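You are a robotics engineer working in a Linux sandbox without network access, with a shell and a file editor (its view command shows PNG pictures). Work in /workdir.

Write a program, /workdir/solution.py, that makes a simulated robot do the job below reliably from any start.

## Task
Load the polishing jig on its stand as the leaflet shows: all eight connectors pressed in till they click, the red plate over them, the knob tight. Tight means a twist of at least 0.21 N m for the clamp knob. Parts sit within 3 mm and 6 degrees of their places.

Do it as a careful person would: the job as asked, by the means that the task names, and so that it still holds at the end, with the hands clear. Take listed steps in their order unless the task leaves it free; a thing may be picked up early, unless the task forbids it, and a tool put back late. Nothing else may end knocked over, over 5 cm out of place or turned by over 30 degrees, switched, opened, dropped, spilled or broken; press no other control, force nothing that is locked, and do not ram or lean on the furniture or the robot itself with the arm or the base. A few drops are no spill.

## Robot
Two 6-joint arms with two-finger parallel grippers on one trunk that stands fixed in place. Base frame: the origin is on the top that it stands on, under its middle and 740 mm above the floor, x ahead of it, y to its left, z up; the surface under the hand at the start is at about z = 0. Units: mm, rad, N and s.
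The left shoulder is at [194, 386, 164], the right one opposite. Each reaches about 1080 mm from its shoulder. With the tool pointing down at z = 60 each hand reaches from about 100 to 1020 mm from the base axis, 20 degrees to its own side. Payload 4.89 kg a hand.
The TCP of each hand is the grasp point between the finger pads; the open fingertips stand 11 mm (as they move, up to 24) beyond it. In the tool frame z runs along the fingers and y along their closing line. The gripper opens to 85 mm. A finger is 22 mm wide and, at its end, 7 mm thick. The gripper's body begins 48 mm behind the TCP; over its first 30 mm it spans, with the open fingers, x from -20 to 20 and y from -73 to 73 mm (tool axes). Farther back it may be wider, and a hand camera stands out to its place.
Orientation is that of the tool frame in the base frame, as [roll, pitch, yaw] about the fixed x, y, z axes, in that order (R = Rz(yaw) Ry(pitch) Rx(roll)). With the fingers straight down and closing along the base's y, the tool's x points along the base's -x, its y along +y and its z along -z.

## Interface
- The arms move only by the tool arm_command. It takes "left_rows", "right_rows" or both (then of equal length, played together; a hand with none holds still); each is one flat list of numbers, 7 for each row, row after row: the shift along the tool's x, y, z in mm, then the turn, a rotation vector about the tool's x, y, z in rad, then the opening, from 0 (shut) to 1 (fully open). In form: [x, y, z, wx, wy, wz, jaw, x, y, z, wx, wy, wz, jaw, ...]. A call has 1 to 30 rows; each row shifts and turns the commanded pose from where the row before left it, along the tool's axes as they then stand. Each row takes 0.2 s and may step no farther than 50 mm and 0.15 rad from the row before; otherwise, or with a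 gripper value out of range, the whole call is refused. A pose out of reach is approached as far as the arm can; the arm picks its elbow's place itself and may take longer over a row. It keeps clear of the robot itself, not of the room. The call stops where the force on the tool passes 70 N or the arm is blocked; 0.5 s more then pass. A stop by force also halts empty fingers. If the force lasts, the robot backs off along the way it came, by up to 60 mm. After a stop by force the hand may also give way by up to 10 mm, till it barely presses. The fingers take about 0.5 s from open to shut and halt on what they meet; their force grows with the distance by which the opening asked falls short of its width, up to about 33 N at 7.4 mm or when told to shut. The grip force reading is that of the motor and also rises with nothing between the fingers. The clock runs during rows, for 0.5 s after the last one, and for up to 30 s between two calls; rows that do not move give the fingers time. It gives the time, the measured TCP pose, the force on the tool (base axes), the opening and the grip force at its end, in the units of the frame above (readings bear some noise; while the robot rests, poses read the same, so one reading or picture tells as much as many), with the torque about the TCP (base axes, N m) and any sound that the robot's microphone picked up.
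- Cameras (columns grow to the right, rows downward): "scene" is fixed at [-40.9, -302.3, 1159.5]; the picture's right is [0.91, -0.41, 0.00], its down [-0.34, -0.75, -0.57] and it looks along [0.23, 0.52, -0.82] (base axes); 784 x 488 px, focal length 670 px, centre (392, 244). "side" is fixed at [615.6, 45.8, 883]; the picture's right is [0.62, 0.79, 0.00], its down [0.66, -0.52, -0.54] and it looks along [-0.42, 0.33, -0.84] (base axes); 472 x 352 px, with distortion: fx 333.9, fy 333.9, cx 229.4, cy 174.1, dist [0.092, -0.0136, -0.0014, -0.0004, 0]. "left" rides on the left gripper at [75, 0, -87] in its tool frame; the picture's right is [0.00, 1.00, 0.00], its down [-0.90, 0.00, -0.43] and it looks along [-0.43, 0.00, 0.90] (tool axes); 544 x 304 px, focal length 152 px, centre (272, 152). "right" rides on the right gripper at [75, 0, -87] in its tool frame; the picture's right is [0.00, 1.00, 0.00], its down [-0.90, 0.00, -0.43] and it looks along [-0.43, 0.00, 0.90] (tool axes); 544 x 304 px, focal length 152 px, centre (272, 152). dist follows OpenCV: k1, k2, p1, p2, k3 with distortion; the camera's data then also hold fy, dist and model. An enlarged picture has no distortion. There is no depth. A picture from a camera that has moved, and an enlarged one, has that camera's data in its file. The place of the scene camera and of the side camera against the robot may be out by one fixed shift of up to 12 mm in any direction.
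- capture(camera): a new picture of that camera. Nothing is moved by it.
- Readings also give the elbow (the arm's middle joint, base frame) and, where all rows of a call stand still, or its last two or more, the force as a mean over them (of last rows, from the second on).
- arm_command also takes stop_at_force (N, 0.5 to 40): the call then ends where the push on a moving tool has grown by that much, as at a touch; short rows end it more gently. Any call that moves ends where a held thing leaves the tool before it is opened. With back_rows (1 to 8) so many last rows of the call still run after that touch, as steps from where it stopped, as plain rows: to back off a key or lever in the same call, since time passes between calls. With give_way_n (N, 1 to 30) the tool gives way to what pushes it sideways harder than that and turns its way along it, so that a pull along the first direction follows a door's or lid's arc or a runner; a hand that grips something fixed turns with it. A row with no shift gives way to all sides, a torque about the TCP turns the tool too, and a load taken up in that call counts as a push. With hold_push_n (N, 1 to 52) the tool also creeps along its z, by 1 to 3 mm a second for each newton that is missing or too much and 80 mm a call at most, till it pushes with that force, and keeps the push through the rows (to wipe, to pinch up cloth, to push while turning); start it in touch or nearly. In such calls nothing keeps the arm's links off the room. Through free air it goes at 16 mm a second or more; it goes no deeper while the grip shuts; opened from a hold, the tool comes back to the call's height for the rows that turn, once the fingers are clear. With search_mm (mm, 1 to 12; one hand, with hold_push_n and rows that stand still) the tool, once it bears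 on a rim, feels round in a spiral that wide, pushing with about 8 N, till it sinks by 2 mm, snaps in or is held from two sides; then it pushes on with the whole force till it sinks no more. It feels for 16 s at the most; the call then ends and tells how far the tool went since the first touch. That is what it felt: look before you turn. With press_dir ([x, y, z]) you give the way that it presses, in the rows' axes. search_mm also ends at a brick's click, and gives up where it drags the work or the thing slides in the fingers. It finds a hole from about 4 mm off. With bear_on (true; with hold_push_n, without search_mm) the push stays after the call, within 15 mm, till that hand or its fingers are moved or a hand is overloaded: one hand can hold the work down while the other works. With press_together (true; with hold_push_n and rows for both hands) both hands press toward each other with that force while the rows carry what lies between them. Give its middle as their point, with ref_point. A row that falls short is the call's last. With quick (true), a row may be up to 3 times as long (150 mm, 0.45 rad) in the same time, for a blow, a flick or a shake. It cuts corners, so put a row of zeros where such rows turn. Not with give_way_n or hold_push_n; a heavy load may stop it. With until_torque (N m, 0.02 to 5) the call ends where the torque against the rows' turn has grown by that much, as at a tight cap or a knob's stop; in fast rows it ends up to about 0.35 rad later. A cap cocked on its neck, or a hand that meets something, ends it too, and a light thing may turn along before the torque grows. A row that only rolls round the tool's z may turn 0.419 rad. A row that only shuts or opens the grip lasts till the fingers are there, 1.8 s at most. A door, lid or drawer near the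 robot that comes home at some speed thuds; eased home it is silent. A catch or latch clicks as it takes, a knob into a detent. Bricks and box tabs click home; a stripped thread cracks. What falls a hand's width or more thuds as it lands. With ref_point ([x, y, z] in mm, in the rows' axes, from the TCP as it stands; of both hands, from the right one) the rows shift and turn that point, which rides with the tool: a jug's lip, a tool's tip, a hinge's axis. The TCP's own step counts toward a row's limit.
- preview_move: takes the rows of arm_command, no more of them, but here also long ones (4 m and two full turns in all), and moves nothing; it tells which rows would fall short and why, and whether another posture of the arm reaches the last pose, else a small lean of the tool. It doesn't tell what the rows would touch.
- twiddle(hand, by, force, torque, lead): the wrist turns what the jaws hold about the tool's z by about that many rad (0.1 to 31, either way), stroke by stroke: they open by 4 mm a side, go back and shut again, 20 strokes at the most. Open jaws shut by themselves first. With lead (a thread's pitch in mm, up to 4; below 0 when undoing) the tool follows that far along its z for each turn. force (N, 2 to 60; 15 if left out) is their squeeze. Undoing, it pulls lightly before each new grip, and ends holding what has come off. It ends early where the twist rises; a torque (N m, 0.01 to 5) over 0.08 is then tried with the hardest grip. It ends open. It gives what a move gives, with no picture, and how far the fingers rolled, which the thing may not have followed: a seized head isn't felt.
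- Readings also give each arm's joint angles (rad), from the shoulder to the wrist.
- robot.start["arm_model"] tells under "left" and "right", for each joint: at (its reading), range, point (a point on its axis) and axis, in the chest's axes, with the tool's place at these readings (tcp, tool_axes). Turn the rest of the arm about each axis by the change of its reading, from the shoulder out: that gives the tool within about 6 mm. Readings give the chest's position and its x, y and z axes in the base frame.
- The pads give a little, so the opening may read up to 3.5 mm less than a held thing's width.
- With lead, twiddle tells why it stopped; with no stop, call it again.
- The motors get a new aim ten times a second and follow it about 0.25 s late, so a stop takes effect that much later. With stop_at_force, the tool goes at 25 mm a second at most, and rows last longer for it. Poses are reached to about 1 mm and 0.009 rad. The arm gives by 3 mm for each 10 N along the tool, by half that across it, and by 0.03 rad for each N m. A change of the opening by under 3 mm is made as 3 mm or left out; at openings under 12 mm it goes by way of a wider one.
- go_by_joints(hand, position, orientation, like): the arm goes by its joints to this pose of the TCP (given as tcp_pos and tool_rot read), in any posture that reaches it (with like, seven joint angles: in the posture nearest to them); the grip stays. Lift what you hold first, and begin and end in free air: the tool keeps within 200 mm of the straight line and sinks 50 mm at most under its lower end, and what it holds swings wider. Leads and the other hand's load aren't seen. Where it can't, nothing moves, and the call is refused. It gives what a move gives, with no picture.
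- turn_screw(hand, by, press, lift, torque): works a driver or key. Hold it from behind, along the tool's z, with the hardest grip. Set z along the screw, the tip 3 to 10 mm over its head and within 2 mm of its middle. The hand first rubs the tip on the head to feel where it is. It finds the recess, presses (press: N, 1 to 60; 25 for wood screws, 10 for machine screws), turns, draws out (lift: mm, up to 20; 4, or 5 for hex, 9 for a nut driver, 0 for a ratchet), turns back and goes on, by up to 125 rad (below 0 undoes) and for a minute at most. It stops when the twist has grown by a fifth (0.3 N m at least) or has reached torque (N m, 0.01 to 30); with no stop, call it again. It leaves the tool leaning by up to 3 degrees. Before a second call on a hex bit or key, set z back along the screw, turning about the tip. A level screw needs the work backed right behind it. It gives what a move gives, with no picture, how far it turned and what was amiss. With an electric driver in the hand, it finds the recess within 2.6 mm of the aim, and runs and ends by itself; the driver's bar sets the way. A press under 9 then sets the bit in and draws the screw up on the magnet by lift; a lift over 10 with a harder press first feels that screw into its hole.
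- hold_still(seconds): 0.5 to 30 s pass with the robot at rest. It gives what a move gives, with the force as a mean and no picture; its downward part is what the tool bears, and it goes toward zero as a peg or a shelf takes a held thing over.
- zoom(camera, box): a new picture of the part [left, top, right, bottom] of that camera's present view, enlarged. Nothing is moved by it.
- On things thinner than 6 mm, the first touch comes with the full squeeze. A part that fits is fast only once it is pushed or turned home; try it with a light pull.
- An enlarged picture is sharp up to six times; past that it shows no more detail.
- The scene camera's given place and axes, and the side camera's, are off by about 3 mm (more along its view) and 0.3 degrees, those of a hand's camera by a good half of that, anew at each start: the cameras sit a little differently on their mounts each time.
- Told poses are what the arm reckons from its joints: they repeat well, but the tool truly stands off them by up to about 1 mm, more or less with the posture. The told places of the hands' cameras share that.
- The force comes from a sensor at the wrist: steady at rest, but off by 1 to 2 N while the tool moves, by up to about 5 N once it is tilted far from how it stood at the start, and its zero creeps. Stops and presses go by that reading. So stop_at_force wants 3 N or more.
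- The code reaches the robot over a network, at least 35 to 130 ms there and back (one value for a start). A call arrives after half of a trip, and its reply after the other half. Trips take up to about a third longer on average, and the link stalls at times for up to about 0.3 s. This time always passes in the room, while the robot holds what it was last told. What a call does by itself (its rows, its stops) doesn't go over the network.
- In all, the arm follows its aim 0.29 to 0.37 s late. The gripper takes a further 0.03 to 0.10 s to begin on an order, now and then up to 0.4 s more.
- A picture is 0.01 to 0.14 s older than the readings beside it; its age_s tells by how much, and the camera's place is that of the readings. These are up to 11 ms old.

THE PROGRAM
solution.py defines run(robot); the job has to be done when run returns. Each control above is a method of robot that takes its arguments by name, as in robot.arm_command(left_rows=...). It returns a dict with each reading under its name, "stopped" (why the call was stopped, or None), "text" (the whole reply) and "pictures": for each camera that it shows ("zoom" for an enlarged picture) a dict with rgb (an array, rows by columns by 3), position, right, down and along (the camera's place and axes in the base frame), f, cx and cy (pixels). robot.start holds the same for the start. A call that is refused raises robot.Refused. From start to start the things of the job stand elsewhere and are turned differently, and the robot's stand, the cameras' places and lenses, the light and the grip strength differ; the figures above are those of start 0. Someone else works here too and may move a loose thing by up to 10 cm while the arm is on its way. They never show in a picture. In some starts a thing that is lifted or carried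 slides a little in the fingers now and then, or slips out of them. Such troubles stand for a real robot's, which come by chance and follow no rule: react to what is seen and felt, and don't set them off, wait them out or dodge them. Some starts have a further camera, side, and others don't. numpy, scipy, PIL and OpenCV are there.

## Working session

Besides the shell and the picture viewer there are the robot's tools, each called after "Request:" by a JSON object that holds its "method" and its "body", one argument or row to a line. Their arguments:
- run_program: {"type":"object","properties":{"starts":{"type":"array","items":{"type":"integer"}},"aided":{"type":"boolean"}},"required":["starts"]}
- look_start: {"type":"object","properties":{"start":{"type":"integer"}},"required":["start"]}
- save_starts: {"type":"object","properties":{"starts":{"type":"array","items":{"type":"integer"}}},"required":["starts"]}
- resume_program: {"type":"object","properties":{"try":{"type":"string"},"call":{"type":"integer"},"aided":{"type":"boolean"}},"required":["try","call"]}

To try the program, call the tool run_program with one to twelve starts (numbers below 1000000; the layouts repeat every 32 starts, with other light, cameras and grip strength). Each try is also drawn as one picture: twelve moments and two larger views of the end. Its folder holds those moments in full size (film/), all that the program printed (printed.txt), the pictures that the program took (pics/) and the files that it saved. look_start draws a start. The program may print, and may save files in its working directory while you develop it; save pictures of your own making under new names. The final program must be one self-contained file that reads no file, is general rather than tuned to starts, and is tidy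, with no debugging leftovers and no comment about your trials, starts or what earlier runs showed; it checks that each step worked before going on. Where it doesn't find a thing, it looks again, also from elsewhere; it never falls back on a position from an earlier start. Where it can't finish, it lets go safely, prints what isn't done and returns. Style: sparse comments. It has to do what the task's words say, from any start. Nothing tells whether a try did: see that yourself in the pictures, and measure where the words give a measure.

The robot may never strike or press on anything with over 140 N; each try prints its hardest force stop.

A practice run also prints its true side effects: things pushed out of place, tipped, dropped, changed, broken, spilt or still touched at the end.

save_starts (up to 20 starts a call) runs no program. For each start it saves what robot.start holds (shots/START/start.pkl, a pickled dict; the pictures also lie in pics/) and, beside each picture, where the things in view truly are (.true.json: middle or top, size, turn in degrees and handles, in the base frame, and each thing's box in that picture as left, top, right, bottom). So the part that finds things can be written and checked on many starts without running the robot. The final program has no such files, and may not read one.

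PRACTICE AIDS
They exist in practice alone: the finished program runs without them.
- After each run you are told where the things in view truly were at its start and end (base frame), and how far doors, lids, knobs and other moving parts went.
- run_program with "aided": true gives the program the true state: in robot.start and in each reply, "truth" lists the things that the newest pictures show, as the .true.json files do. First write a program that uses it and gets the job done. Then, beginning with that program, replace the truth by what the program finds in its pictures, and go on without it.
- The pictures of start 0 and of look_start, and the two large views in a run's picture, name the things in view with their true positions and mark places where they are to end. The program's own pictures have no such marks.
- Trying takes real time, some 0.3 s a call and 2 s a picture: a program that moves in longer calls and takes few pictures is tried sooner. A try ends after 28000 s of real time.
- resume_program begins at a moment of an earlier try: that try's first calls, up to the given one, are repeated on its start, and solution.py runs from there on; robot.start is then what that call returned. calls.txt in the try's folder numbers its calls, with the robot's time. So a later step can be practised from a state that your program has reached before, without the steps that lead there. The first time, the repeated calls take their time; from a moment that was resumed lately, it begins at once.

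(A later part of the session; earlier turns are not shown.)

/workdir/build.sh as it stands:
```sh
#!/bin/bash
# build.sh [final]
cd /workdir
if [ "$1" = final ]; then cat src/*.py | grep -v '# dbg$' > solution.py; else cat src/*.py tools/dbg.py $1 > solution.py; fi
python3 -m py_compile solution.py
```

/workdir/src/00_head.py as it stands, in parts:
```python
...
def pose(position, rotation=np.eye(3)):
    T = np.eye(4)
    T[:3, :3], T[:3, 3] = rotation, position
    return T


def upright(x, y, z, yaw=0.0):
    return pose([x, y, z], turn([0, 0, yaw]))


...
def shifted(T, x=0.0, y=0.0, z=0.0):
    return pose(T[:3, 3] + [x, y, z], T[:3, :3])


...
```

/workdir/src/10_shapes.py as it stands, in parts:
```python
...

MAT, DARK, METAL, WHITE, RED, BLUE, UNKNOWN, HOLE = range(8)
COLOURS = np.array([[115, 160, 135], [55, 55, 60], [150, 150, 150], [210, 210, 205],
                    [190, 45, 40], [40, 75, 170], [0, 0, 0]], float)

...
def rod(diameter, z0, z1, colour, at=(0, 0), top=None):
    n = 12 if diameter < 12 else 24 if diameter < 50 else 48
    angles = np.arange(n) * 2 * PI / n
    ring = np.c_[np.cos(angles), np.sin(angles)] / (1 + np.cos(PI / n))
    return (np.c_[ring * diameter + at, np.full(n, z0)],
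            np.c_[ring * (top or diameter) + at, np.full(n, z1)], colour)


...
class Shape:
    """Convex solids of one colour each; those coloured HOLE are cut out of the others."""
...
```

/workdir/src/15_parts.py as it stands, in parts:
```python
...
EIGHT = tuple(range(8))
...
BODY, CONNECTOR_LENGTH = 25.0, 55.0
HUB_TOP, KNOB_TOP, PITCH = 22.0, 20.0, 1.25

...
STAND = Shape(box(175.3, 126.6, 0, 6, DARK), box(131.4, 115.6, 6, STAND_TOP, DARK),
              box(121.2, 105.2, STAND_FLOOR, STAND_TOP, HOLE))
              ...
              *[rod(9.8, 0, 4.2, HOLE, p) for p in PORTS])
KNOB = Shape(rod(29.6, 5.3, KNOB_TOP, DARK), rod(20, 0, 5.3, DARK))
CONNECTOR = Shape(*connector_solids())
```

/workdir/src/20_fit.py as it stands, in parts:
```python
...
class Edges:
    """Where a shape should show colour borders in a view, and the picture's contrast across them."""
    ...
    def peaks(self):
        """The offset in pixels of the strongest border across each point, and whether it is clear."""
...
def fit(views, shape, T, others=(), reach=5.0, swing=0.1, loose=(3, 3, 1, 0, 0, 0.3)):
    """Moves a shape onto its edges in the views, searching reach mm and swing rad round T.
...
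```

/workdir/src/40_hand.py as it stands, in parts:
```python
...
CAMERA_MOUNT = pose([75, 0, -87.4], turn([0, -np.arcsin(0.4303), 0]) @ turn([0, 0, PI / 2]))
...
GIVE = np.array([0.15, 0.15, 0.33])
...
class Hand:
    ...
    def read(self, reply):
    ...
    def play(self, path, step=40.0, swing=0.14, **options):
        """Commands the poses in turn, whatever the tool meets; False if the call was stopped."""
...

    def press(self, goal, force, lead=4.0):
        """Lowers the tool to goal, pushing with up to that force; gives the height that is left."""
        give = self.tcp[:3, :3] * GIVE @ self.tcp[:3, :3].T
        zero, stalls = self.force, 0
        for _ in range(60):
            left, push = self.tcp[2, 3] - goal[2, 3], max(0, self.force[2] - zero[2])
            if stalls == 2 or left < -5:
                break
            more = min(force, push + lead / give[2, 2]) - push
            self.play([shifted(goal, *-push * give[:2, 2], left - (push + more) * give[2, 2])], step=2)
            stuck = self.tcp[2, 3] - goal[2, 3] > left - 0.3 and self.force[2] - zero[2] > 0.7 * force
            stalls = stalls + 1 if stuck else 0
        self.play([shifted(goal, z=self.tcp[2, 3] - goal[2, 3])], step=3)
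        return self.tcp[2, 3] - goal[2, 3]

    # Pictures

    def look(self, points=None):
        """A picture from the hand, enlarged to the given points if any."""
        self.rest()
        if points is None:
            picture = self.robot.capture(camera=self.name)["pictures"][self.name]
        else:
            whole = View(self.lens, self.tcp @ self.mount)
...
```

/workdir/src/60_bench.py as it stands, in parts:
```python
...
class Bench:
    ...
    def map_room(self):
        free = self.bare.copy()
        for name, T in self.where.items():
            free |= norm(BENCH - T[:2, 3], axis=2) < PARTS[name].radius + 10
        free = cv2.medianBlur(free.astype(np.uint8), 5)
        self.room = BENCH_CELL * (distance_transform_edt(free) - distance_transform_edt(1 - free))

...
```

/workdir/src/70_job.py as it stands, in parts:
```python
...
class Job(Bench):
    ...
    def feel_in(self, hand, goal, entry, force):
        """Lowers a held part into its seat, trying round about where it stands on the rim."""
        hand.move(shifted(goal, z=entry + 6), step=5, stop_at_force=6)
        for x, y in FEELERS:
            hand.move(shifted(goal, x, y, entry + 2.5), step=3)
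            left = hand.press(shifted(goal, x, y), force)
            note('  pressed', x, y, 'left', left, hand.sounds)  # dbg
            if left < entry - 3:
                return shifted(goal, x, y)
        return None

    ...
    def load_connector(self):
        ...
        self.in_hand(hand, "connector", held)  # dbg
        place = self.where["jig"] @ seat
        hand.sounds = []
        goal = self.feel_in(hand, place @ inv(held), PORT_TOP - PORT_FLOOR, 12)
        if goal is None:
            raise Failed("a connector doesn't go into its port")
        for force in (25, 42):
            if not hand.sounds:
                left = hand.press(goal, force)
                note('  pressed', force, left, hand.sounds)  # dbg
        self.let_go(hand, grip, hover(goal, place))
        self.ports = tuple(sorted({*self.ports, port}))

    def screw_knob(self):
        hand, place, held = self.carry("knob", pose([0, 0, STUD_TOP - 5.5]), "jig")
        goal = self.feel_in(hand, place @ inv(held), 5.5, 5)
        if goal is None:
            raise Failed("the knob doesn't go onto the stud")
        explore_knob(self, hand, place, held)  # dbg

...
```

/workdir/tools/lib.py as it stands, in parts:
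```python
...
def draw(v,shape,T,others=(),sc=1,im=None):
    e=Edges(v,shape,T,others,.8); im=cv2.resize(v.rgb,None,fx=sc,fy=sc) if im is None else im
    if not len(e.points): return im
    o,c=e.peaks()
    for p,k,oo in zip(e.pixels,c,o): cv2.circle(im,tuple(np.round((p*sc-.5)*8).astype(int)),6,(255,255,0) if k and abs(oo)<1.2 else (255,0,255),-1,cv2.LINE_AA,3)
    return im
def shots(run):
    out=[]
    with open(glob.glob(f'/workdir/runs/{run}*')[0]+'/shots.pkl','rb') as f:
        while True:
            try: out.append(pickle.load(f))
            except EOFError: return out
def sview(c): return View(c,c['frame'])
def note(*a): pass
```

```bash
cd /workdir && grep -v '^\. ' runs/013_start1/log.txt | head -90 | cut -c1-200; ls shots/1 shots/1/pics; cat tools/t_plan.py
```

```text
CAL right True [2.35 1.86 -2.10]
  match stand 2 [299.4 -79.1 0.4 y90.2 t0.0] sc 1.00 n 131
FOUND stand [299.4 -79.1 0.4 y90.2 t0.0]
  match jig 4 [193.6 74.7 0.4 y69.5 t0.0] sc 1.00 n 371
FOUND jig [193.6 74.7 0.4 y69.5 t0.0]
PLAN right None 9 -> None 9 lean 0.0 cost 0.01 0.0
  match stand 5 [299.4 -79.5 0.1 y90.1 t0.0] sc 1.00 n 148
  match jig 6 [193.9 74.6 0.7 y69.5 t0.0] sc 0.97 n 409
  gripped 17.6 [-0.5 0.0 44.5 y135.3 t0.2]
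  in hand jig 7 [0.13 0.05 0.09 -0.13 0.11 0.06] 0.87 292
  in hand jig 8 [0.16 0.06 0.02 -0.00 -0.01 0.12] 0.83 293
  pressed 0.0 0.0 left 2.87 []
  match jig 9 [300.3 -79.5 22.6 y89.8 t0.0] sc 0.96 n 393
  match holder 11 [273.8 -296.8 0.7 y82.1 t0.0] sc 0.94 n 227
FOUND holder [273.8 -296.8 0.7 y82.1 t0.0]
PLAN right 5 1 -> 2 1 lean 0.0 cost 0.05 0.05
  match holder 12 [274.3 -297.3 0.8 y82.1 t0.0] sc 0.83 n 552
  gripped 8.8 [0.6 0.0 41.5 y89.7 t0.3]
  in hand connector 13 [-1.64 -0.00 0.19 -0.25 -0.85 -0.37] 0.95 62
  match jig 14 [300.7 -79.3 23.1 y89.9 t0.0] sc 0.91 n 469
  in hand connector 15 [-1.64 -0.07 0.21 -0.17 -0.81 -0.25] 0.91 53
  pressed 0.0 0.0 left 3.86 []
! 133.8 r [261.0 -79.9 73.1] f [-3.70 -2.40 11.8] tq [-0.02 0.01 0.03] w 8.8 {'heard': 'snap'}
  pressed 25 -0.54 ['snap']
PLAN right 6 1 -> 6 1 lean 0.0 cost 0.05 0.05
  match holder 16 [274.5 -297.3 0.1 y82.1 t0.0] sc 0.83 n 505
  gripped 8.8 [0.7 0.0 41.7 y90.1 t0.1]
  in hand connector 17 [-1.65 0.02 0.08 -0.11 -0.70 0.24] 0.95 62
  match jig 18 [300.8 -79.5 23.1 y90.1 t0.0] sc 1.00 n 518
  in hand connector 19 [-1.65 0.08 0.20 -0.18 -0.57 -0.23] 0.95 63
! 179.5 r [341.6 -79.3 72.1] f [-1.50 -0.70 7.80] tq [-0.01 -0.03 0.01] w 8.8 {'heard': 'snap'}
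  pressed 0.0 0.0 left -1.26 ['snap']
PLAN right 3 2 -> 7 2 lean 0.0 cost 0.02 0.01
  match holder 20 [274.0 -297.5 0.6 y82.1 t0.0] sc 0.88 n 285
  gripped 7.9 [0.1 0.0 42.2 y179.9 t0.1]
  in hand connector 21 [-1.98 -0.06 0.20 -0.06 -0.87 0.34] 0.73 51
  match jig 22 [300.6 -79.5 23.0 y90.1 t0.0] sc 0.96 n 524
  in hand connector 23 [2.08 0.16 -0.01 -0.20 0.80 -0.25] 0.71 58
  pressed 0.0 0.0 left 5.41 []
! 230.1 r [329.3 -51.3 73.2] f [-3.70 -2.70 15.3] tq [0.04 -0.06 0.03] w 7.9 {'heard': 'snap'}
  pressed 25 -0.89 ['snap']
PLAN right 7 2 -> 0 2 lean 0.0 cost 0.02 0.11
  match holder 24 [274.2 -297.6 0.6 y82.1 t0.0] sc 0.92 n 279
  gripped 7.9 [0.3 0.0 41.9 y179.9 t0.1]
  in hand connector 25 [-1.65 -0.11 0.26 0.16 -2.13 -0.36] 0.72 50
  match jig 26 [300.8 -79.6 23.0 y90.1 t0.0] sc 0.94 n 524
  in hand connector 27 [-0.26 0.07 0.04 -0.16 0.07 0.50] 0.75 56
  pressed 0.0 0.0 left 5.72 []
  pressed 25 3.32 []
! 286.8 r [300.7 -39.5 72.5] f [-3.50 -2.60 15.5] tq [-0.02 -0.02 0.02] w 7.9 {'heard': 'snap'}
  pressed 42 -5.08 ['snap']
PLAN right 4 2 -> 1 2 lean 0.0 cost 0.03 0.11
  match holder 28 [274.1 -297.3 0.4 y82.1 t0.0] sc 0.75 n 288
  gripped 7.9 [-0.1 0.0 41.3 y179.8 t0.1]
  in hand connector 29 [-1.33 -0.11 0.11 -0.03 -0.97 -0.20] 0.92 51
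  match jig 30 [299.8 -80.2 22.9 y90.1 t0.0] sc 0.97 n 497
  in hand connector 31 [1.83 -0.02 0.01 -0.04 0.44 0.14] 0.72 53
  pressed 0.0 0.0 left 4.84 []
! 339.9 r [271.7 -51.7 72.2] f [-1.50 0.00 13.0] tq [0.06 -0.10 0.03] w 7.9 {'heard': 'snap'}
  pressed 25 -0.66 ['snap']
PLAN right 2 0 -> 5 2 lean 0.0 cost 0.04 0.02
  match holder 32 [274.4 -298.8 0.5 y82.1 t0.0] sc 0.78 n 223
  gripped 7.9 [-0.1 0.0 41.1 y-0.4 t0.4]
  in hand connector 33 [2.10 0.06 -0.07 0.09 1.17 -0.58] 0.63 70
  match jig 34 [300.0 -80.2 23.2 y90.2 t0.0] sc 0.86 n 442
  in hand connector 35 [-0.21 0.01 0.08 0.11 -1.17 0.48] 0.8 54
  pressed 0.0 0.0 left 4.95 []
! 403.2 r [328.6 -107.7 71.5] f [-2.70 0.80 16.6] tq [-0.02 -0.06 0.03] w 7.9 {'heard': 'snap'}
  pressed 25 -0.85 ['snap']
PLAN right 1 0 -> 4 2 lean -0.1 cost 0.1 0.07
  match holder 36 [274.4 -297.1 0.7 y82.1 t0.0] sc 0.90 n 216
  gripped 7.9 [1.9 0.0 42.0 y0.3 t5.7]
  in hand connector 37 [-0.18 -0.19 -0.06 0.10 0.90 0.93] 0.67 70
  match jig 38 [300.0 -80.5 23.1 y90.1 t0.0] sc 0.89 n 428
  in hand connector 39 [-0.78 -0.12 0.10 -0.03 0.32 0.24] 0.6 53
! 452.9 r [300.4 -122.6 73.8] f [-2.10 -1.00 7.40] tq [-0.01 0.01 0.02] w 7.9 {'heard': 'snap'}
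  pressed 0.0 0.0 left -0.58 ['snap']
  out of reach left 0 0 0.0 [768.8 -1.16 682.5 0.55]
  out of reach left 0 0 -0.1 [744.3 -1.14 656.9 0.57]
  out of reach left 0 0 0.1 [793.4 -1.18 708.4 0.53]
  out of reach left 0 2 0.0 [768.8 -1.16 682.5 -2.59]
  out of reach left 0 2 -0.1 [793.4 -1.18 708.4 -2.61]
  out of reach left 0 1 0.0 [768.8 -1.16 682.5 -1.02]
  out of reach left 0 2 0.1 [744.3 -1.14 656.9 -2.58]
  out of reach left 0 3 0.0 [768.8 -1.16 682.5 2.12]
  out of reach left 0 1 0.1 [778.8 -1.13 693.3 -0.99]
  out of reach left 0 3 0.1 [759.4 -1.19 672.2 2.09]
  out of reach left 0 1 -0.1 [759.4 -1.19 672.2 -1.05]
  out of reach left 0 3 -0.1 [778.8 -1.13 693.3 2.15]
  out of reach left 0 0 -0.2 [720.1 -1.12 631.9 0.58]
shots/1:
pics
start.pkl

shots/1/pics:
000_left.json
000_left.png
000_left.true.json
000_right.json
000_right.png
000_right.true.json
000_scene.json
000_scene.png
000_scene.true.json
000_side.json
000_side.png
000_side.true.json
import sys; sys.path.insert(0,'/workdir/tools')
from lib import *
st=pickle.load(open('/workdir/out/stands.pkl','rb'))
class R: pass
Hand.can_work=lambda *a:True; Hand.park=lambda s:None
for s in map(int,sys.argv[1:]) if sys.argv[1:] else range(32):
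    r=R(); r.start=pickle.load(open(f'/workdir/shots/{s}/start.pkl','rb')); T=truth(s); t=time.time()
    j=Job(r); j.room[:]=200
    j.where['stand']=upright(*st[s][:2],0,3*PI/4 if s in(4,14,17) else PI/2)
    for k,v in T.items(): j.where[k]=upright(*v[:2],0,np.radians(v[2]))
    out=[]
    def show(p): 
        if p is None: return 'NONE'
        c=cheapest(p.hand,[p.source],[p.target]); return f"{p.hand.name[0]}{'' if p.target.key is None else p.target.key}:{LEANS[c[-1]]:+.1f}/{c[0]:.2f}"
    def carry(name,seat,base):
        g=GRIPS[name]; B=j.where[base]@seat
        p=j.plan([Site(j,g,j.where[name],j.things(name))],[Site(j,g,B,j.things(name))]); j.where[name]=B; out.append(name[0].upper()+show(p))
    carry('jig',pose([0,0,22]),'stand')
    j.ports=EIGHT if os.environ.get('NC') else ()
    for _ in range(8-len(j.ports)):
        grip,holder,jig=GRIPS['connector'],j.where['holder'],j.where['jig']
        sources=[Site(j,grip,holder@pose([*SOCKETS[k],SOCKET_FLOOR]),[*j.things('holder'),(holder_with(without(j.sockets,k)),holder)],k) for k in j.sockets]
        targets=[Site(j,grip,jig@pose([*PORTS[k],PORT_FLOOR]),j.things(),k) for k in EIGHT if k not in j.ports]
        targets.sort(key=lambda x:-x.least())
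        p=next((p for x in targets if (p:=j.plan(sources,[x]))),None); out.append(show(p))
        if p is None: break
        j.sockets=without(j.sockets,p.source.key); j.ports=tuple(sorted({*j.ports,p.target.key}))
    carry('plate',pose([0,0,33]),'jig'); carry('knob',pose([0,0,63.5]),'jig')
    print(s,*out,round(time.time()-t),flush=True)
```

```bash
cd /workdir && python3 - <<'E'
import sys; sys.path.insert(0,'tools')
from lib import *
S=shots('013')
for i in (44,45,49,50,51,52,53,54,55): print(i,S[i]['t'],S[i]['hand'],S[i]['tcp'][:3,3],S[i]['rgb'].shape, S[i]['f'])
print(S[50]['mount'][:3,3]-CAMERA_MOUNT[:3,3])
st=pickle.load(open('shots/1/start.pkl','rb'))
print([k for k in st]); print(st['arm_model']['right']['point'][0], st['chest position'], st['arm_model']['right']['range'])
print({k:v for k,v in st['pictures']['right'].items() if k!='rgb'})
E
sed -n 520,575p runs/013_start1/calls.txt | tr '\n' ';'
```

```text
44 538.1 right [ 464.42 -162.33  299.94] (304, 544, 3) 151.7
45 539.3 right [ 464.41 -162.33  299.93] (304, 544, 3) 768.8
49 570.3 right [300.98 -79.69 138.19] (304, 544, 3) 362.0
50 640.1 right [300.85 -79.15 138.76] (304, 544, 3) 465.9
51 644.4 right [ 308.55 -156.61  300.03] (304, 544, 3) 151.7
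52 645.6 right [ 308.56 -156.72  300.04] (304, 544, 3) 917.2
53 651.6 right [300.18 -79.76 135.74] (304, 544, 3) 349.5
54 655.4 right [ 293.4  -189.06  135.4 ] (304, 544, 3) 904.5
55 659.5 right [ 321.75 -160.74  299.53] (304, 544, 3) 151.7
[ 2.35  1.86 -2.1 ]
['stopped', 'text', 'time', 'left_tcp_pos', 'left_tool_rot', 'left_force', 'left_ft_torque', 'left_opening', 'left_grasp_force', 'left_joint angles', 'left_elbow', 'right_tcp_pos', 'right_tool_rot', 'right_force', 'right_ft_torque', 'right_opening', 'right_grasp_force', 'right_joint angles', 'right_elbow', 'chest position', 'chest axes', 'pictures', 'arm_model']
[60.0, -420.0, 0.0] [0.0, -0.1, 164.1] [[-2.96706, 2.96706], [-1.65806, 1.95477], [0.0, 0.0], [0.03491, 2.86234], [-1.15192, 4.76475], [-2.96706, 2.96706], [-3.05433, 3.05433]]
{'position': array([ 423.7, -559.6,  391.6]), 'right': array([-0.,  1.,  0.]), 'down': array([ 0.9 , -0.  ,  0.43]), 'along': array([ 0.43,  0.  , -0.9 ]), 'f': 151.7, 'cx': 272.0, 'cy': 152.0, 'age_s': 0.041}
520 581.0 s arm_command;521 582.2 s arm_command;522 583.3 s arm_command;523 584.5 s arm_command;524 585.7 s arm_command;525 586.8 s arm_command;526 588.0 s arm_command;527 589.2 s arm_command;528 590.3 s arm_command;529 591.5 s arm_command;530 592.7 s arm_command;531 593.6 s arm_command;532 594.6 s arm_command;533 595.6 s arm_command;534 596.5 s arm_command;535 597.5 s arm_command;536 598.5 s arm_command;537 599.5 s arm_command;538 600.4 s arm_command;539 601.4 s arm_command;540 602.4 s arm_command;541 603.3 s arm_command;542 604.3 s arm_command;543 605.3 s arm_command;544 606.2 s arm_command;545 607.2 s arm_command;546 608.2 s arm_command;547 609.1 s arm_command;548 610.1 s arm_command;549 611.1 s arm_command;550 612.0 s arm_command;551 613.0 s arm_command;552 614.0 s arm_command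;553 614.9 s arm_command;554 615.9 s arm_command;555 616.9 s arm_command;556 617.8 s arm_command;557 618.8 s arm_command;558 619.8 s arm_command;559 620.8 s arm_command;560 621.7 s arm_command;561 622.7 s arm_command;562 623.6 s arm_command;563 624.6 s arm_command;564 625.6 s arm_command;565 626.5 s arm_command;566 627.5 s arm_command;567 628.5 s arm_command;568 629.5 s arm_command;569 630.4 s arm_command;570 631.4 s arm_command;571 632.4 s arm_command;572 633.3 s arm_command;573 634.3 s arm_command;574 635.3 s arm_command;575 636.4 s arm_command;
```

```bash
cd /workdir && awk '($1=="."||$1=="!") && $2>569 && $2<600' runs/013_start1/log.txt | cut -c1-130; echo; awk '($1=="."||$1=="!") && $2>50 && $2<90' runs/013_start1/log.txt | cut -c1-130
```

```text
. 569.2 r [301.1 -79.5 138.2] f [-0.30 -1.00 -0.10] tq [0.18 -0.04 0.02] w 26.8 
. 570.3 r [301.2 -79.7 138.2] f [-0.23 -1.18 -0.01] tq [0.20 -0.04 0.02] w 26.8 
. 571.7 r [301.4 -79.0 130.1] f [-0.50 0.00 0.00] tq [0.01 -0.08 0.04] w 26.8 
. 572.8 r [301.4 -79.1 126.3] f [-0.40 0.00 -0.20] tq [0.04 -0.08 0.02] w 26.8 
. 574.0 r [300.9 -78.5 123.4] f [-0.60 -0.20 0.30] tq [0.06 -0.09 0.02] w 26.8 
. 575.2 r [301.1 -78.5 121.0] f [-0.20 -0.50 0.20] tq [0.09 -0.03 0.02] w 26.8 
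. 576.3 r [301.0 -78.6 118.6] f [-0.10 -0.30 0.10] tq [0.07 -0.03 0.03] w 26.8 
. 577.5 r [300.9 -78.4 116.3] f [-0.60 -0.50 0.00] tq [0.10 -0.10 0.03] w 26.8 
. 578.7 r [301.1 -78.5 114.0] f [-0.70 -0.30 -0.40] tq [0.06 -0.10 0.03] w 26.8 
. 579.8 r [301.0 -78.6 111.6] f [-0.20 -0.30 0.00] tq [0.07 -0.05 0.01] w 26.8 
. 581.0 r [301.1 -78.6 109.2] f [-0.60 -0.10 0.30] tq [0.03 -0.11 0.03] w 26.8 
. 582.2 r [301.1 -78.5 107.0] f [0.00 -0.30 0.00] tq [0.06 -0.01 0.05] w 26.8 
. 583.3 r [301.0 -78.5 104.7] f [-0.20 -0.70 0.60] tq [0.11 -0.04 0.03] w 26.8 
. 584.5 r [300.9 -78.9 102.2] f [-0.70 -0.40 -0.70] tq [0.07 -0.10 0.03] w 26.8 
. 585.7 r [300.9 -78.8 100.0] f [-0.20 0.00 -0.10] tq [0.01 -0.04 0.02] w 26.8 
. 586.8 r [300.9 -78.8 97.5] f [-0.50 0.20 -0.40] tq [0.00 -0.09 0.02] w 26.8 
. 588.0 r [301.0 -79.0 95.0] f [-0.70 0.20 0.10] tq [-0.01 -0.11 0.02] w 26.8 
. 589.2 r [300.8 -79.0 92.8] f [-0.40 -0.60 0.00] tq [0.09 -0.06 0.02] w 26.8 
. 590.3 r [300.8 -79.0 90.3] f [-0.40 0.20 -0.10] tq [0.00 -0.07 0.03] w 26.8 
. 591.5 r [301.0 -78.8 88.2] f [0.10 -0.30 0.70] tq [0.04 0.01 0.03] w 26.8 
. 592.7 r [301.2 -78.7 88.2] f [-0.80 -0.80 5.80] tq [0.01 0.03 0.03] w 26.8 
. 593.6 r [301.2 -78.7 88.2] f [-0.67 -0.95 5.75] tq [0.06 0.03 0.03] w 26.8 
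. 594.6 r [301.3 -78.7 88.2] f [-0.56 -0.80 5.70] tq [0.01 0.02 0.03] w 26.8 
. 595.6 r [301.3 -78.6 88.2] f [-0.47 -0.73 5.57] tq [0.05 0.05 0.03] w 26.8 
. 596.5 r [301.3 -78.6 88.2] f [-0.45 -0.64 5.54] tq [0.03 0.00 0.03] w 26.8 
. 597.5 r [301.3 -78.6 88.2] f [-0.39 -0.60 5.49] tq [0.05 0.00 0.02] w 26.8 
. 598.5 r [301.3 -78.6 88.2] f [-0.32 -0.54 5.47] tq [0.01 0.01 0.03] w 26.8 
. 599.5 r [301.3 -78.6 88.2] f [-0.27 -0.51 5.44] tq [0.06 0.00 0.04] w 26.8 

. 50.5 r [193.0 74.4 150.4] f [-0.80 -0.60 0.70] tq [0.11 -0.12 0.00] w 29.5 
. 55.4 r [192.8 74.9 49.4] f [-0.90 -0.10 0.90] tq [0.04 -0.13 0.01] w 29.5 
. 56.4 r [193.8 74.4 45.2] f [-0.70 -0.60 1.00] tq [0.11 -0.10 0.03] w 29.5 
. 57.6 r [193.7 74.4 45.2] f [-1.06 -0.54 1.22] tq [0.16 -0.07 0.05] w 17.6 
. 58.7 r [193.7 74.3 45.2] f [-1.30 -0.69 1.28] tq [0.03 -0.19 0.09] w 17.6 
. 60.2 r [194.0 74.5 57.5] f [-0.70 -0.10 -2.70] tq [0.04 -0.10 0.00] w 17.6 
. 62.0 r [193.8 74.4 150.1] f [-0.10 -0.60 -3.30] tq [0.11 -0.01 0.02] w 17.6 
. 63.1 r [193.7 74.5 149.9] f [-0.39 -0.47 -3.41] tq [0.08 -0.06 0.03] w 17.6 
. 66.1 r [298.0 -79.9 150.6] f [-1.40 0.30 -2.40] tq [-0.01 -0.20 0.02] w 17.6 
. 67.2 r [297.9 -79.8 150.5] f [-1.30 0.46 -2.63] tq [-0.03 -0.20 0.00] w 17.6 
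. 71.0 r [298.7 -79.5 80.1] f [-0.70 -0.20 -2.40] tq [0.03 -0.11 0.03] w 17.6 
. 72.1 r [299.2 -79.3 77.0] f [-0.20 0.00 -2.90] tq [0.03 -0.02 0.04] w 17.6 
. 73.3 r [299.3 -79.2 74.2] f [-0.40 -0.60 -2.30] tq [0.10 -0.07 0.03] w 17.6 
. 74.5 r [299.2 -78.9 71.3] f [-0.30 0.00 -3.20] tq [0.05 -0.06 0.00] w 17.6 
. 75.6 r [300.2 -79.2 69.7] f [1.50 -1.20 1.10] tq [0.06 -0.02 0.04] w 17.6 
. 76.6 r [300.4 -79.4 69.3] f [1.40 0.90 5.30] tq [0.08 -0.13 0.02] w 17.6 
. 77.6 r [300.4 -79.5 69.2] f [2.00 0.80 4.80] tq [0.09 -0.06 0.05] w 17.6 
. 78.5 r [300.4 -79.5 69.2] f [2.00 0.30 5.10] tq [0.16 -0.13 0.09] w 17.6 
. 79.5 r [300.2 -79.2 69.5] f [2.50 -1.20 -1.20] tq [0.02 -0.14 0.03] w 17.6 
. 80.7 r [299.5 -79.7 69.1] f [0.04 -0.26 0.44] tq [-0.01 -0.06 0.01] w 28.1 
. 82.2 r [299.6 -79.0 94.1] f [-0.70 -0.60 0.00] tq [0.11 -0.10 0.00] w 28.1 
. 83.6 r [299.6 -79.5 150.7] f [-0.50 -0.60 0.70] tq [0.12 -0.10 0.01] w 28.1 
. 84.7 r [299.7 -79.4 150.7] f [-0.55 -0.50 0.45] tq [0.08 -0.10 0.02] w 28.1 
. 89.2 r [302.9 -262.2 299.0] f [-0.80 0.30 0.20] tq [0.00 -0.11 0.02] w 28.1 
```

```bash
cd /workdir && awk '($1=="."||$1=="!") && $2>255 && $2<300' runs/013_start1/log.txt | cut -c1-130
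```

```text
. 255.9 r [304.0 -256.0 70.3] f [-1.20 -0.10 -0.10] tq [0.03 -0.17 0.02] w 7.9 
. 257.5 r [304.4 -256.5 148.1] f [-1.20 -0.90 -0.90] tq [0.14 -0.19 0.00] w 7.9 
. 258.6 r [304.5 -256.5 147.9] f [-1.13 -0.89 -0.82] tq [0.15 -0.15 0.01] w 7.9 
. 261.6 r [300.5 -39.2 147.6] f [-1.00 -0.40 0.20] tq [0.09 -0.16 0.01] w 7.9 
. 262.7 r [300.6 -39.4 147.7] f [-1.19 -0.37 0.09] tq [0.10 -0.14 0.01] w 7.9 
. 264.0 r [300.6 -39.4 147.7] f [-1.14 -0.36 0.13] tq [0.08 -0.19 0.02] w 7.9 
. 267.3 r [300.5 -39.6 89.7] f [-0.80 -0.10 0.80] tq [0.03 -0.12 0.02] w 7.9 
. 268.5 r [300.3 -39.6 85.1] f [-1.10 0.10 0.00] tq [0.01 -0.18 0.04] w 7.9 
. 269.9 r [300.3 -39.4 81.3] f [-0.20 0.40 0.50] tq [0.07 -0.11 0.03] w 7.9 
. 271.1 r [300.6 -39.3 79.6] f [-1.60 -0.30 5.40] tq [-0.01 -0.13 0.02] w 7.9 
. 272.0 r [300.6 -39.4 78.8] f [-2.10 -0.50 8.90] tq [-0.09 -0.08 0.03] w 7.9 
. 273.0 r [300.6 -39.4 78.6] f [-2.30 -1.20 10.5] tq [-0.07 -0.04 0.02] w 7.9 
. 273.9 r [300.6 -39.4 78.6] f [-2.30 -1.40 10.4] tq [-0.05 -0.04 0.02] w 7.9 
. 275.1 r [300.6 -39.4 78.6] f [-0.50 0.40 0.60] tq [0.01 -0.14 0.02] w 7.9 
. 276.5 r [300.7 -39.4 78.5] f [-2.90 -1.70 10.9] tq [-0.07 -0.05 0.02] w 7.9 
. 277.6 r [300.8 -39.3 77.1] f [-3.80 -2.50 15.7] tq [-0.10 -0.04 0.04] w 7.9 
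. 278.8 r [301.1 -39.3 76.6] f [-3.60 -2.80 18.8] tq [-0.12 0.04 0.03] w 7.9 
. 279.8 r [301.1 -39.4 76.2] f [-3.00 -1.90 20.1] tq [-0.04 0.05 0.03] w 7.9 
. 280.8 r [301.2 -39.2 76.2] f [-3.00 -1.40 21.0] tq [0.03 -0.06 0.02] w 7.9 
. 281.7 r [301.2 -39.2 76.2] f [-2.93 -1.16 21.0] tq [0.01 -0.02 0.03] w 7.9 
. 283.1 r [300.7 -39.8 76.2] f [0.10 0.50 0.90] tq [0.18 -0.15 0.05] w 7.9 
. 284.5 r [300.8 -39.8 76.2] f [-2.30 -1.50 9.00] tq [0.06 -0.09 0.04] w 7.9 
. 285.6 r [300.9 -39.7 76.2] f [-3.90 -3.10 17.2] tq [-0.01 0.02 0.02] w 7.9 
! 286.8 r [300.7 -39.5 72.5] f [-3.50 -2.60 15.5] tq [-0.02 -0.02 0.02] w 7.9 {'heard': 'snap'}
. 288.0 r [300.8 -39.5 72.5] f [-5.00 -4.10 22.3] tq [-0.06 0.02 0.01] w 7.9 
. 289.1 r [300.8 -39.4 72.4] f [-5.90 -5.00 27.8] tq [-0.05 0.10 0.01] w 7.9 
. 290.1 r [300.8 -38.8 70.0] f [-6.40 -4.40 27.2] tq [0.06 -0.01 0.03] w 7.9 
. 291.3 r [300.7 -39.1 68.9] f [-5.30 -3.30 29.7] tq [0.01 0.00 0.01] w 7.9 
. 292.2 r [300.8 -38.8 67.7] f [-6.10 -3.10 32.7] tq [-0.07 -0.05 -0.01] w 7.9 
. 294.0 r [300.4 -39.2 67.8] f [0.50 2.40 -1.10] tq [0.13 -0.18 0.01] w 7.9 
. 295.6 r [300.1 -39.4 68.3] f [-0.77 0.23 0.56] tq [0.03 -0.11 0.00] w 14.0 
. 297.2 r [300.2 -39.6 93.2] f [-1.00 0.40 -0.50] tq [-0.03 -0.16 0.01] w 14.0 
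. 298.6 r [299.9 -39.4 147.8] f [-1.40 0.10 -0.50] tq [0.03 -0.21 0.00] w 14.0 
```

```bash
cd /workdir && cat > tools/t_knob.py <<'E'
import sys; sys.path.insert(0,'/workdir/tools')
from lib import *
S=shots('013')
T=upright(293.6,-189,0)
others=[(STAND,upright(299.4,-79.5,0,np.radians(90.1)))]
ims=[]
for d,z0,z1 in [(29.6,5.3,20),(30.4,5.3,20),(30.4,6,20),(31,6,20),(30.4,4,20),(30.4,6,21)]:
    K=Shape(rod(d,z0,z1,DARK),rod(20,0,z0,DARK))
    out=[]
    for i in (52,54,57,59):
        f=fit([sview(S[i])],K,T,others,4,0,(3,3,0,0,0,0)); out.append(f"{f.T[0,3]:.1f} {f.T[1,3]:.1f} {f.score:.2f} {f.count}")
        if (d,z0,z1)==(30.4,6,20): ims.append(draw(sview(S[i]),K,f.T,others,1))
    print(d,z0,z1,out)
from PIL import Image
Image.fromarray(np.vstack([np.hstack(ims[:2]),np.hstack(ims[2:])])).save('out/k.png')
E
python3 tools/t_knob.py; python3 -c "
import json
for t in json.load(open('/workdir/shots/1/pics/000_scene.true.json'))['things']:
    if 'connector' not in t['name']: print(t)"; grep -n "640.1 s" runs/013_start1/calls.txt; grep -n "640.0 s" runs/013_start1/calls.txt
```

```text
29.6 5.3 20 ['293.4 -188.7 0.77 44', '294.0 -189.1 0.52 82', '293.5 -188.7 0.84 44', '294.1 -189.2 0.52 82']
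30.4 5.3 20 ['293.1 -188.7 0.75 44', '293.6 -188.8 0.78 80', '293.4 -188.7 0.84 44', '293.6 -188.9 0.68 80']
30.4 6 20 ['293.1 -188.7 0.80 44', '293.6 -189.0 0.77 82', '293.4 -188.7 0.89 44', '293.7 -189.1 0.76 82']
31 6 20 ['292.8 -189.0 0.64 44', '293.6 -188.6 0.65 80', '293.0 -189.0 0.62 42', '293.7 -188.7 0.66 80']
30.4 4 20 ['293.1 -188.8 0.73 44', '293.6 -188.4 0.51 82', '293.3 -188.7 0.80 44', '293.6 -188.5 0.66 82']
30.4 6 21 ['292.9 -188.8 0.73 44', '293.7 -189.0 0.64 80', '293.2 -188.8 0.77 44', '293.6 -189.0 0.78 82']
{'name': 'eight-port jig', 'centre': [194.0, 74.0, 34.0], 'size': [120.0, 104.0, 69.0], 'yaw': -111.0, 'tilt': 0, 'foot_top_z': [0.0, 69.0], 'box': [415, 208, 493, 259]}
{'name': 'hold-down plate', 'centre': [443.0, -192.0, 11.0], 'size': [102.0, 102.0, 22.0], 'yaw': 173.0, 'tilt': 0, 'foot_top_z': [0.0, 22.0], 'box': [401, 360, 469, 418]}
{'name': 'clamp knob', 'centre': [293.0, -190.0, 10.0], 'size': [30.0, 30.0, 20.0], 'yaw': -109.0, 'tilt': 0, 'foot_top_z': [0.0, 20.0], 'box': [366, 314, 385, 334]}
{'name': 'leaflet', 'centre': [624.0, -79.0, 133.0], 'size': [420.0, 193.0, 265.0], 'yaw': -89.0, 'tilt': 0, 'foot_top_z': [0.0, 265.0], 'box': [423, 245, 766, 488]}
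{'name': 'clamp bar', 'centre': [420.0, -625.0, 10.0], 'size': [200.0, 32.0, 19.0], 'yaw': -89.0, 'tilt': 0, 'foot_top_z': [0.0, 19.0]}
{'name': 'plug saddle', 'centre': [340.0, -625.0, 18.0], 'size': [200.0, 46.0, 36.0], 'yaw': -92.0, 'tilt': 0, 'foot_top_z': [0.0, 36.0], 'box': [122, 450, 204, 488]}
{'name': 'plug saddle', 'centre': [255.0, -625.0, 18.0], 'size': [200.0, 46.0, 36.0], 'yaw': -88.0, 'tilt': 0, 'foot_top_z': [0.0, 36.0], 'box': [11, 413, 177, 488]}
{'name': 'leaflet', 'centre': [618.0, -870.0, 133.0], 'size': [420.0, 193.0, 265.0], 'yaw': -90.0, 'tilt': 0, 'foot_top_z': [0.0, 265.0]}
578:578 640.1 s hold_still
```

View /workdir/out/k.png

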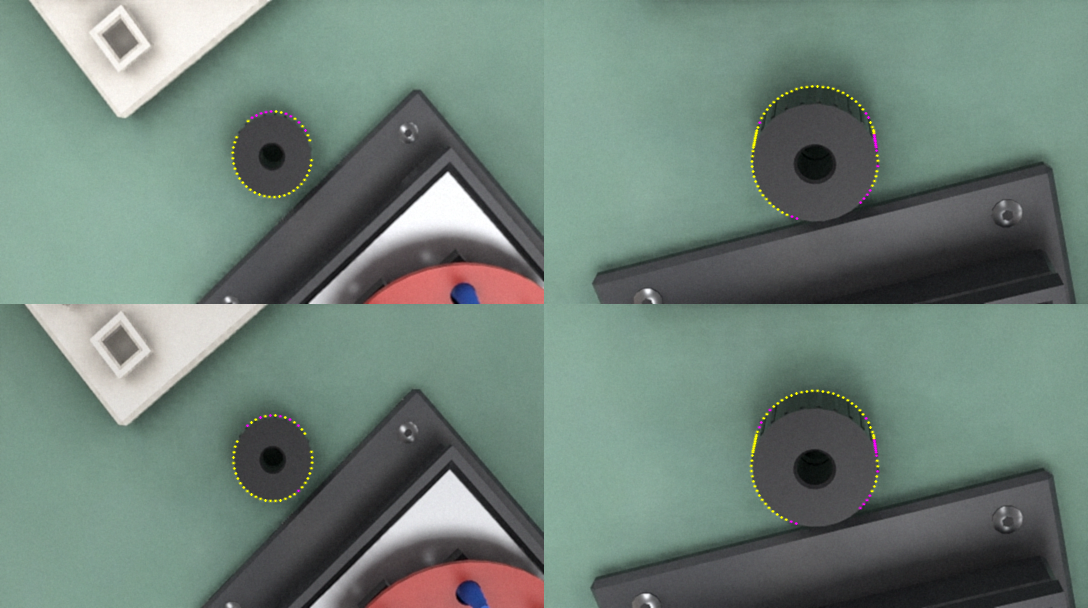

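```bash
cd /workdir && python3 - <<'E'
import re
p='src/10_shapes.py'; s=open(p).read()
s=s.replace("MAT, DARK, METAL, WHITE, RED, BLUE, UNKNOWN, HOLE = range(8)","MAT, DARK, METAL, WHITE, RED, BLUE, BLACK, UNKNOWN, HOLE = range(9)")
s=s.replace("[40, 75, 170], [0, 0, 0]]","[40, 75, 170], [10, 10, 10], [0, 0, 0]]")
open(p,'w').write(s)
E
cat > tools/t_knob.py <<'E'
import sys; sys.path.insert(0,'/workdir/tools')
from lib import *
from scipy.optimize import minimize
S=shots('013')
T=upright(293.6,-189,0)
others=[(STAND,upright(299.4,-79.5,0,np.radians(90.1)))]
V=[sview(S[i]) for i in (52,54,57,59)]
def mk(p): 
    d,z0,z1,b,d2=p
    return Shape(rod(d,z0,z1,DARK),rod(d2,0,z0,DARK),rod(b,z1-.1,z1+.02,BLACK))
def cost(p,show=False):
    K=mk(p); c=[]
    for v in V:
        f=fit([v],K,T,others,0,0,(3,3,0,0,0,0)); e=Edges(v,K,f.T,others,.8); o,cl=e.peaks()
        c.append(np.mean(np.minimum(o**2,4)))
        if show: print(f.T[:2,3],f.score,f.count,c[-1])
    return np.mean(c)
r=minimize(cost,[30.2,5.5,20,9.4,20],method='Powell',options=dict(maxfev=250,xtol=.05,ftol=.01)); print(r.x,r.fun); cost(r.x,True)
cost([30,5.3,20,9.2,20],True)
E
python3 tools/t_knob.py
```

```text
[30.44  6.69 20.31 10.23 20.  ] 0.6411089883153596
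[ 293.12 -188.76] 0.875 56 0.7254007623653042
[ 293.55 -189.07] 0.8775510204081632 98 0.5769205570178915
[ 293.36 -188.77] 0.9107142857142857 56 0.6150957291235589
[ 293.64 -189.2 ] 0.87 100 0.6470189047546835
[ 293.33 -188.72] 0.6964285714285714 56 0.9085826077933216
[ 293.61 -188.92] 0.4803921568627451 102 1.8598408031652331
[ 293.44 -188.67] 0.8035714285714286 56 0.6630320797070041
[ 293.73 -189.01] 0.4803921568627451 102 1.908322437928135
```

```bash
cd /workdir && python3 - <<'E'
p='src/15_parts.py'; s=open(p).read()
s=s.replace("KNOB = Shape(rod(29.6, 5.3, KNOB_TOP, DARK), rod(20, 0, 5.3, DARK))","KNOB = Shape(rod(30.4, 6.7, KNOB_TOP, DARK), rod(20, 0, 6.7, DARK),\n             rod(10.2, KNOB_TOP - 0.1, KNOB_TOP + 0.02, BLACK))").replace("22.0, 20.0, 1.25","22.0, 20.3, 1.25")
open(p,'w').write(s)
p='src/40_hand.py'; s=open(p).read()
a=s.index("    def press("); b=s.index("    # Pictures")
s=s[:a]+'''    def press(self, goal, force, lead=3.0):
        """Lowers the tool to goal, giving way sideways, till it clicks or pushes with that force.

        Gives the pose that it came to.
        """
        give = self.tcp[:3, :3] * GIVE @ self.tcp[:3, :3].T
        zero, stalls, aside, sink = self.force, 0, np.zeros(2), 0.0
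        start = shifted(goal, z=self.tcp[2, 3] - goal[2, 3])
        self.sounds = []
        for _ in range(40):
            load, height = self.force - zero, self.tcp[2, 3]
            if self.sounds or stalls == 2 or height < goal[2, 3] - 4:
                break
            aside += 0.12 * (load[:2] - np.clip(load[:2], -0.8, 0.8))
            sink += np.clip((force - load[2]) * give[2, 2], -lead, lead)
            self.play([shifted(start, *aside - max(0, load[2]) * give[:2, 2], -sink)], step=3.1)
            stuck = self.tcp[2, 3] > height - 0.3 and self.force[2] - zero[2] > 0.85 * force
            stalls = stalls + 1 if stuck else 0
        reached = pose(self.tcp[:3, 3], goal[:3, :3])
        self.play([reached], step=4)
        return reached

'''+s[b:]
open(p,'w').write(s)
p='src/70_job.py'; s=open(p).read()
s=s.replace('''            left = hand.press(shifted(goal, x, y), force)
''','''            reached = hand.press(shifted(goal, x, y), force)
            left = reached[2, 3] - goal[2, 3]
''').replace("                return shifted(goal, x, y)\n","                return shifted(reached, z=-left)\n")
s=s.replace("                left = hand.press(goal, force)\n","                left = hand.press(goal, force)[2, 3] - goal[2, 3]\n")
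open(p,'w').write(s)
E
cat > tools/mkshim.py <<'E'
"""mkshim.py START [state.pkl]: writes shim.py for resume_program"""
import sys,pickle,base64,zlib
def write(start,state,body):
    start=dict(start); start['pictures']={k:{**v,'rgb':v['rgb'][:0]} for k,v in start['pictures'].items()}
    for k,v in start['pictures'].items(): v['shape']=(304,544,3)
    blob=base64.b64encode(zlib.compress(pickle.dumps((start,state),protocol=4))).decode()
    open('/workdir/shim.py','w').write(f'''

def run(robot):
    import base64, zlib
    start, state = _pk.loads(zlib.decompress(base64.b64decode("{blob}")))
    for v in start['pictures'].values(): v['rgb'] = np.zeros(v['shape'], np.uint8)
    class P:
        Refused = robot.Refused
        def __getattr__(s, k): return getattr(robot, k)
    p = P(); p.start = start
    job = Job(p)
    for k, v in state['job'].items(): setattr(job, k, v)
    job.map_room()
    now = robot.hold_still(seconds=0.5)
    for h in job.hands:
        h.read(now); h.aim = h.tcp
        for k, v in state[h.name].items(): setattr(h, k, v)
    job.active = next((h for h in job.hands if h.name == state['active']), None)
    try:
        {body}
    except Failed as e: print('Not done:', e)
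    finally: note('REAL', _time.time() - _T0)
''')
E
python3 - <<'E'
import sys; sys.path.insert(0,'/workdir/tools')
from lib import *
import mkshim
st=pickle.load(open('/workdir/shots/1/start.pkl','rb')); r=np.radians
where=dict(stand=upright(299.4,-79.5,.1,r(90.1)),jig=upright(300.4,-79.6,22.9,r(90.2)),plate=upright(300.4,-79.5,55.9,r(1.8)),holder=upright(274.4,-297.1,.7,r(82.1)))
mkshim.write(st,dict(job=dict(where=where,ports=EIGHT,sockets=()),active='right',left=dict(parked=True),right=dict(calibrated=True,jaw=38.,mount=shifted(CAMERA_MOUNT,2.35,1.86,-2.1))),'job.screw_knob()')
E
./build.sh "exp1.py shim.py"
```

```text
(no output)
```

Request:
{"method": "resume_program", "body": {
  "try": "013_start1",
  "call": 579
}}

```text
start 1: the program ran to its end; ended at 966 s after 179 calls; force stops 0; side effects: none; picture: runs/014_start1/film.png
truly, at the start (base frame, mm): eight-port jig middle [194.0, 74.0, 34.0], turned -111.0 degrees; hold-down plate middle [443.0, -192.0, 11.0], turned 173.0 degrees; clamp knob middle [293.0, -190.0, 10.0], turned -109.0 degrees; unpolished connector middle [256.0, -250.0, 44.0], turned -98.0 degrees; unpolished connector middle [252.0, -279.0, 44.0], turned -98.0 degrees; unpolished connector middle [248.0, -309.0, 44.0], turned -98.0 degrees; unpolished connector middle [244.0, -339.0, 44.0], turned -98.0 degrees; unpolished connector middle [304.0, -256.0, 44.0], turned -98.0 degrees; unpolished connector middle [300.0, -286.0, 44.0], turned -98.0 degrees; unpolished connector middle [296.0, -316.0, 44.0], turned -98.0 degrees; unpolished connector middle [291.0, -346.0, 44.0], turned -98.0 degrees; leaflet middle [624.0, -79.0, 133.0], turned -89.0 degrees; clamp bar middle [420.0, -625.0, 10.0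], turned -89.0 degrees; plug saddle middle [340.0, -625.0, 18.0], turned -92.0 degrees; plug saddle middle [255.0, -625.0, 18.0], turned -88.0 degrees; leaflet middle [618.0, -870.0, 133.0], turned -90.0 degrees
truly, at the end (base frame, mm): eight-port jig middle [300.0, -80.0, 56.0], turned -91.0 degrees; hold-down plate middle [300.0, -80.0, 66.0], turned -180.0 degrees; clamp knob middle [300.0, -80.0, 87.0], turned -178.0 degrees; unpolished connector middle [329.0, -52.0, 58.0], turned -90.0 degrees; unpolished connector middle [328.0, -109.0, 58.0], turned 89.0 degrees; unpolished connector middle [300.0, -120.0, 58.0], turned 90.0 degrees; unpolished connector middle [271.0, -108.0, 58.0], turned -91.0 degrees; unpolished connector middle [300.0, -40.0, 58.0], turned -91.0 degrees; unpolished connector middle [340.0, -80.0, 58.0], turned -90.0 degrees; unpolished connector middle [260.0, -80.0, 58.0], turned -91.0 degrees; unpolished connector middle [272.0, -51.0, 58.0], turned -90.0 degrees; connector holder middle [274.0, -298.0, 13.0], turned -98.0 degrees; leaflet middle [624.0, -79.0, 133.0], turned -89.0 degrees
```

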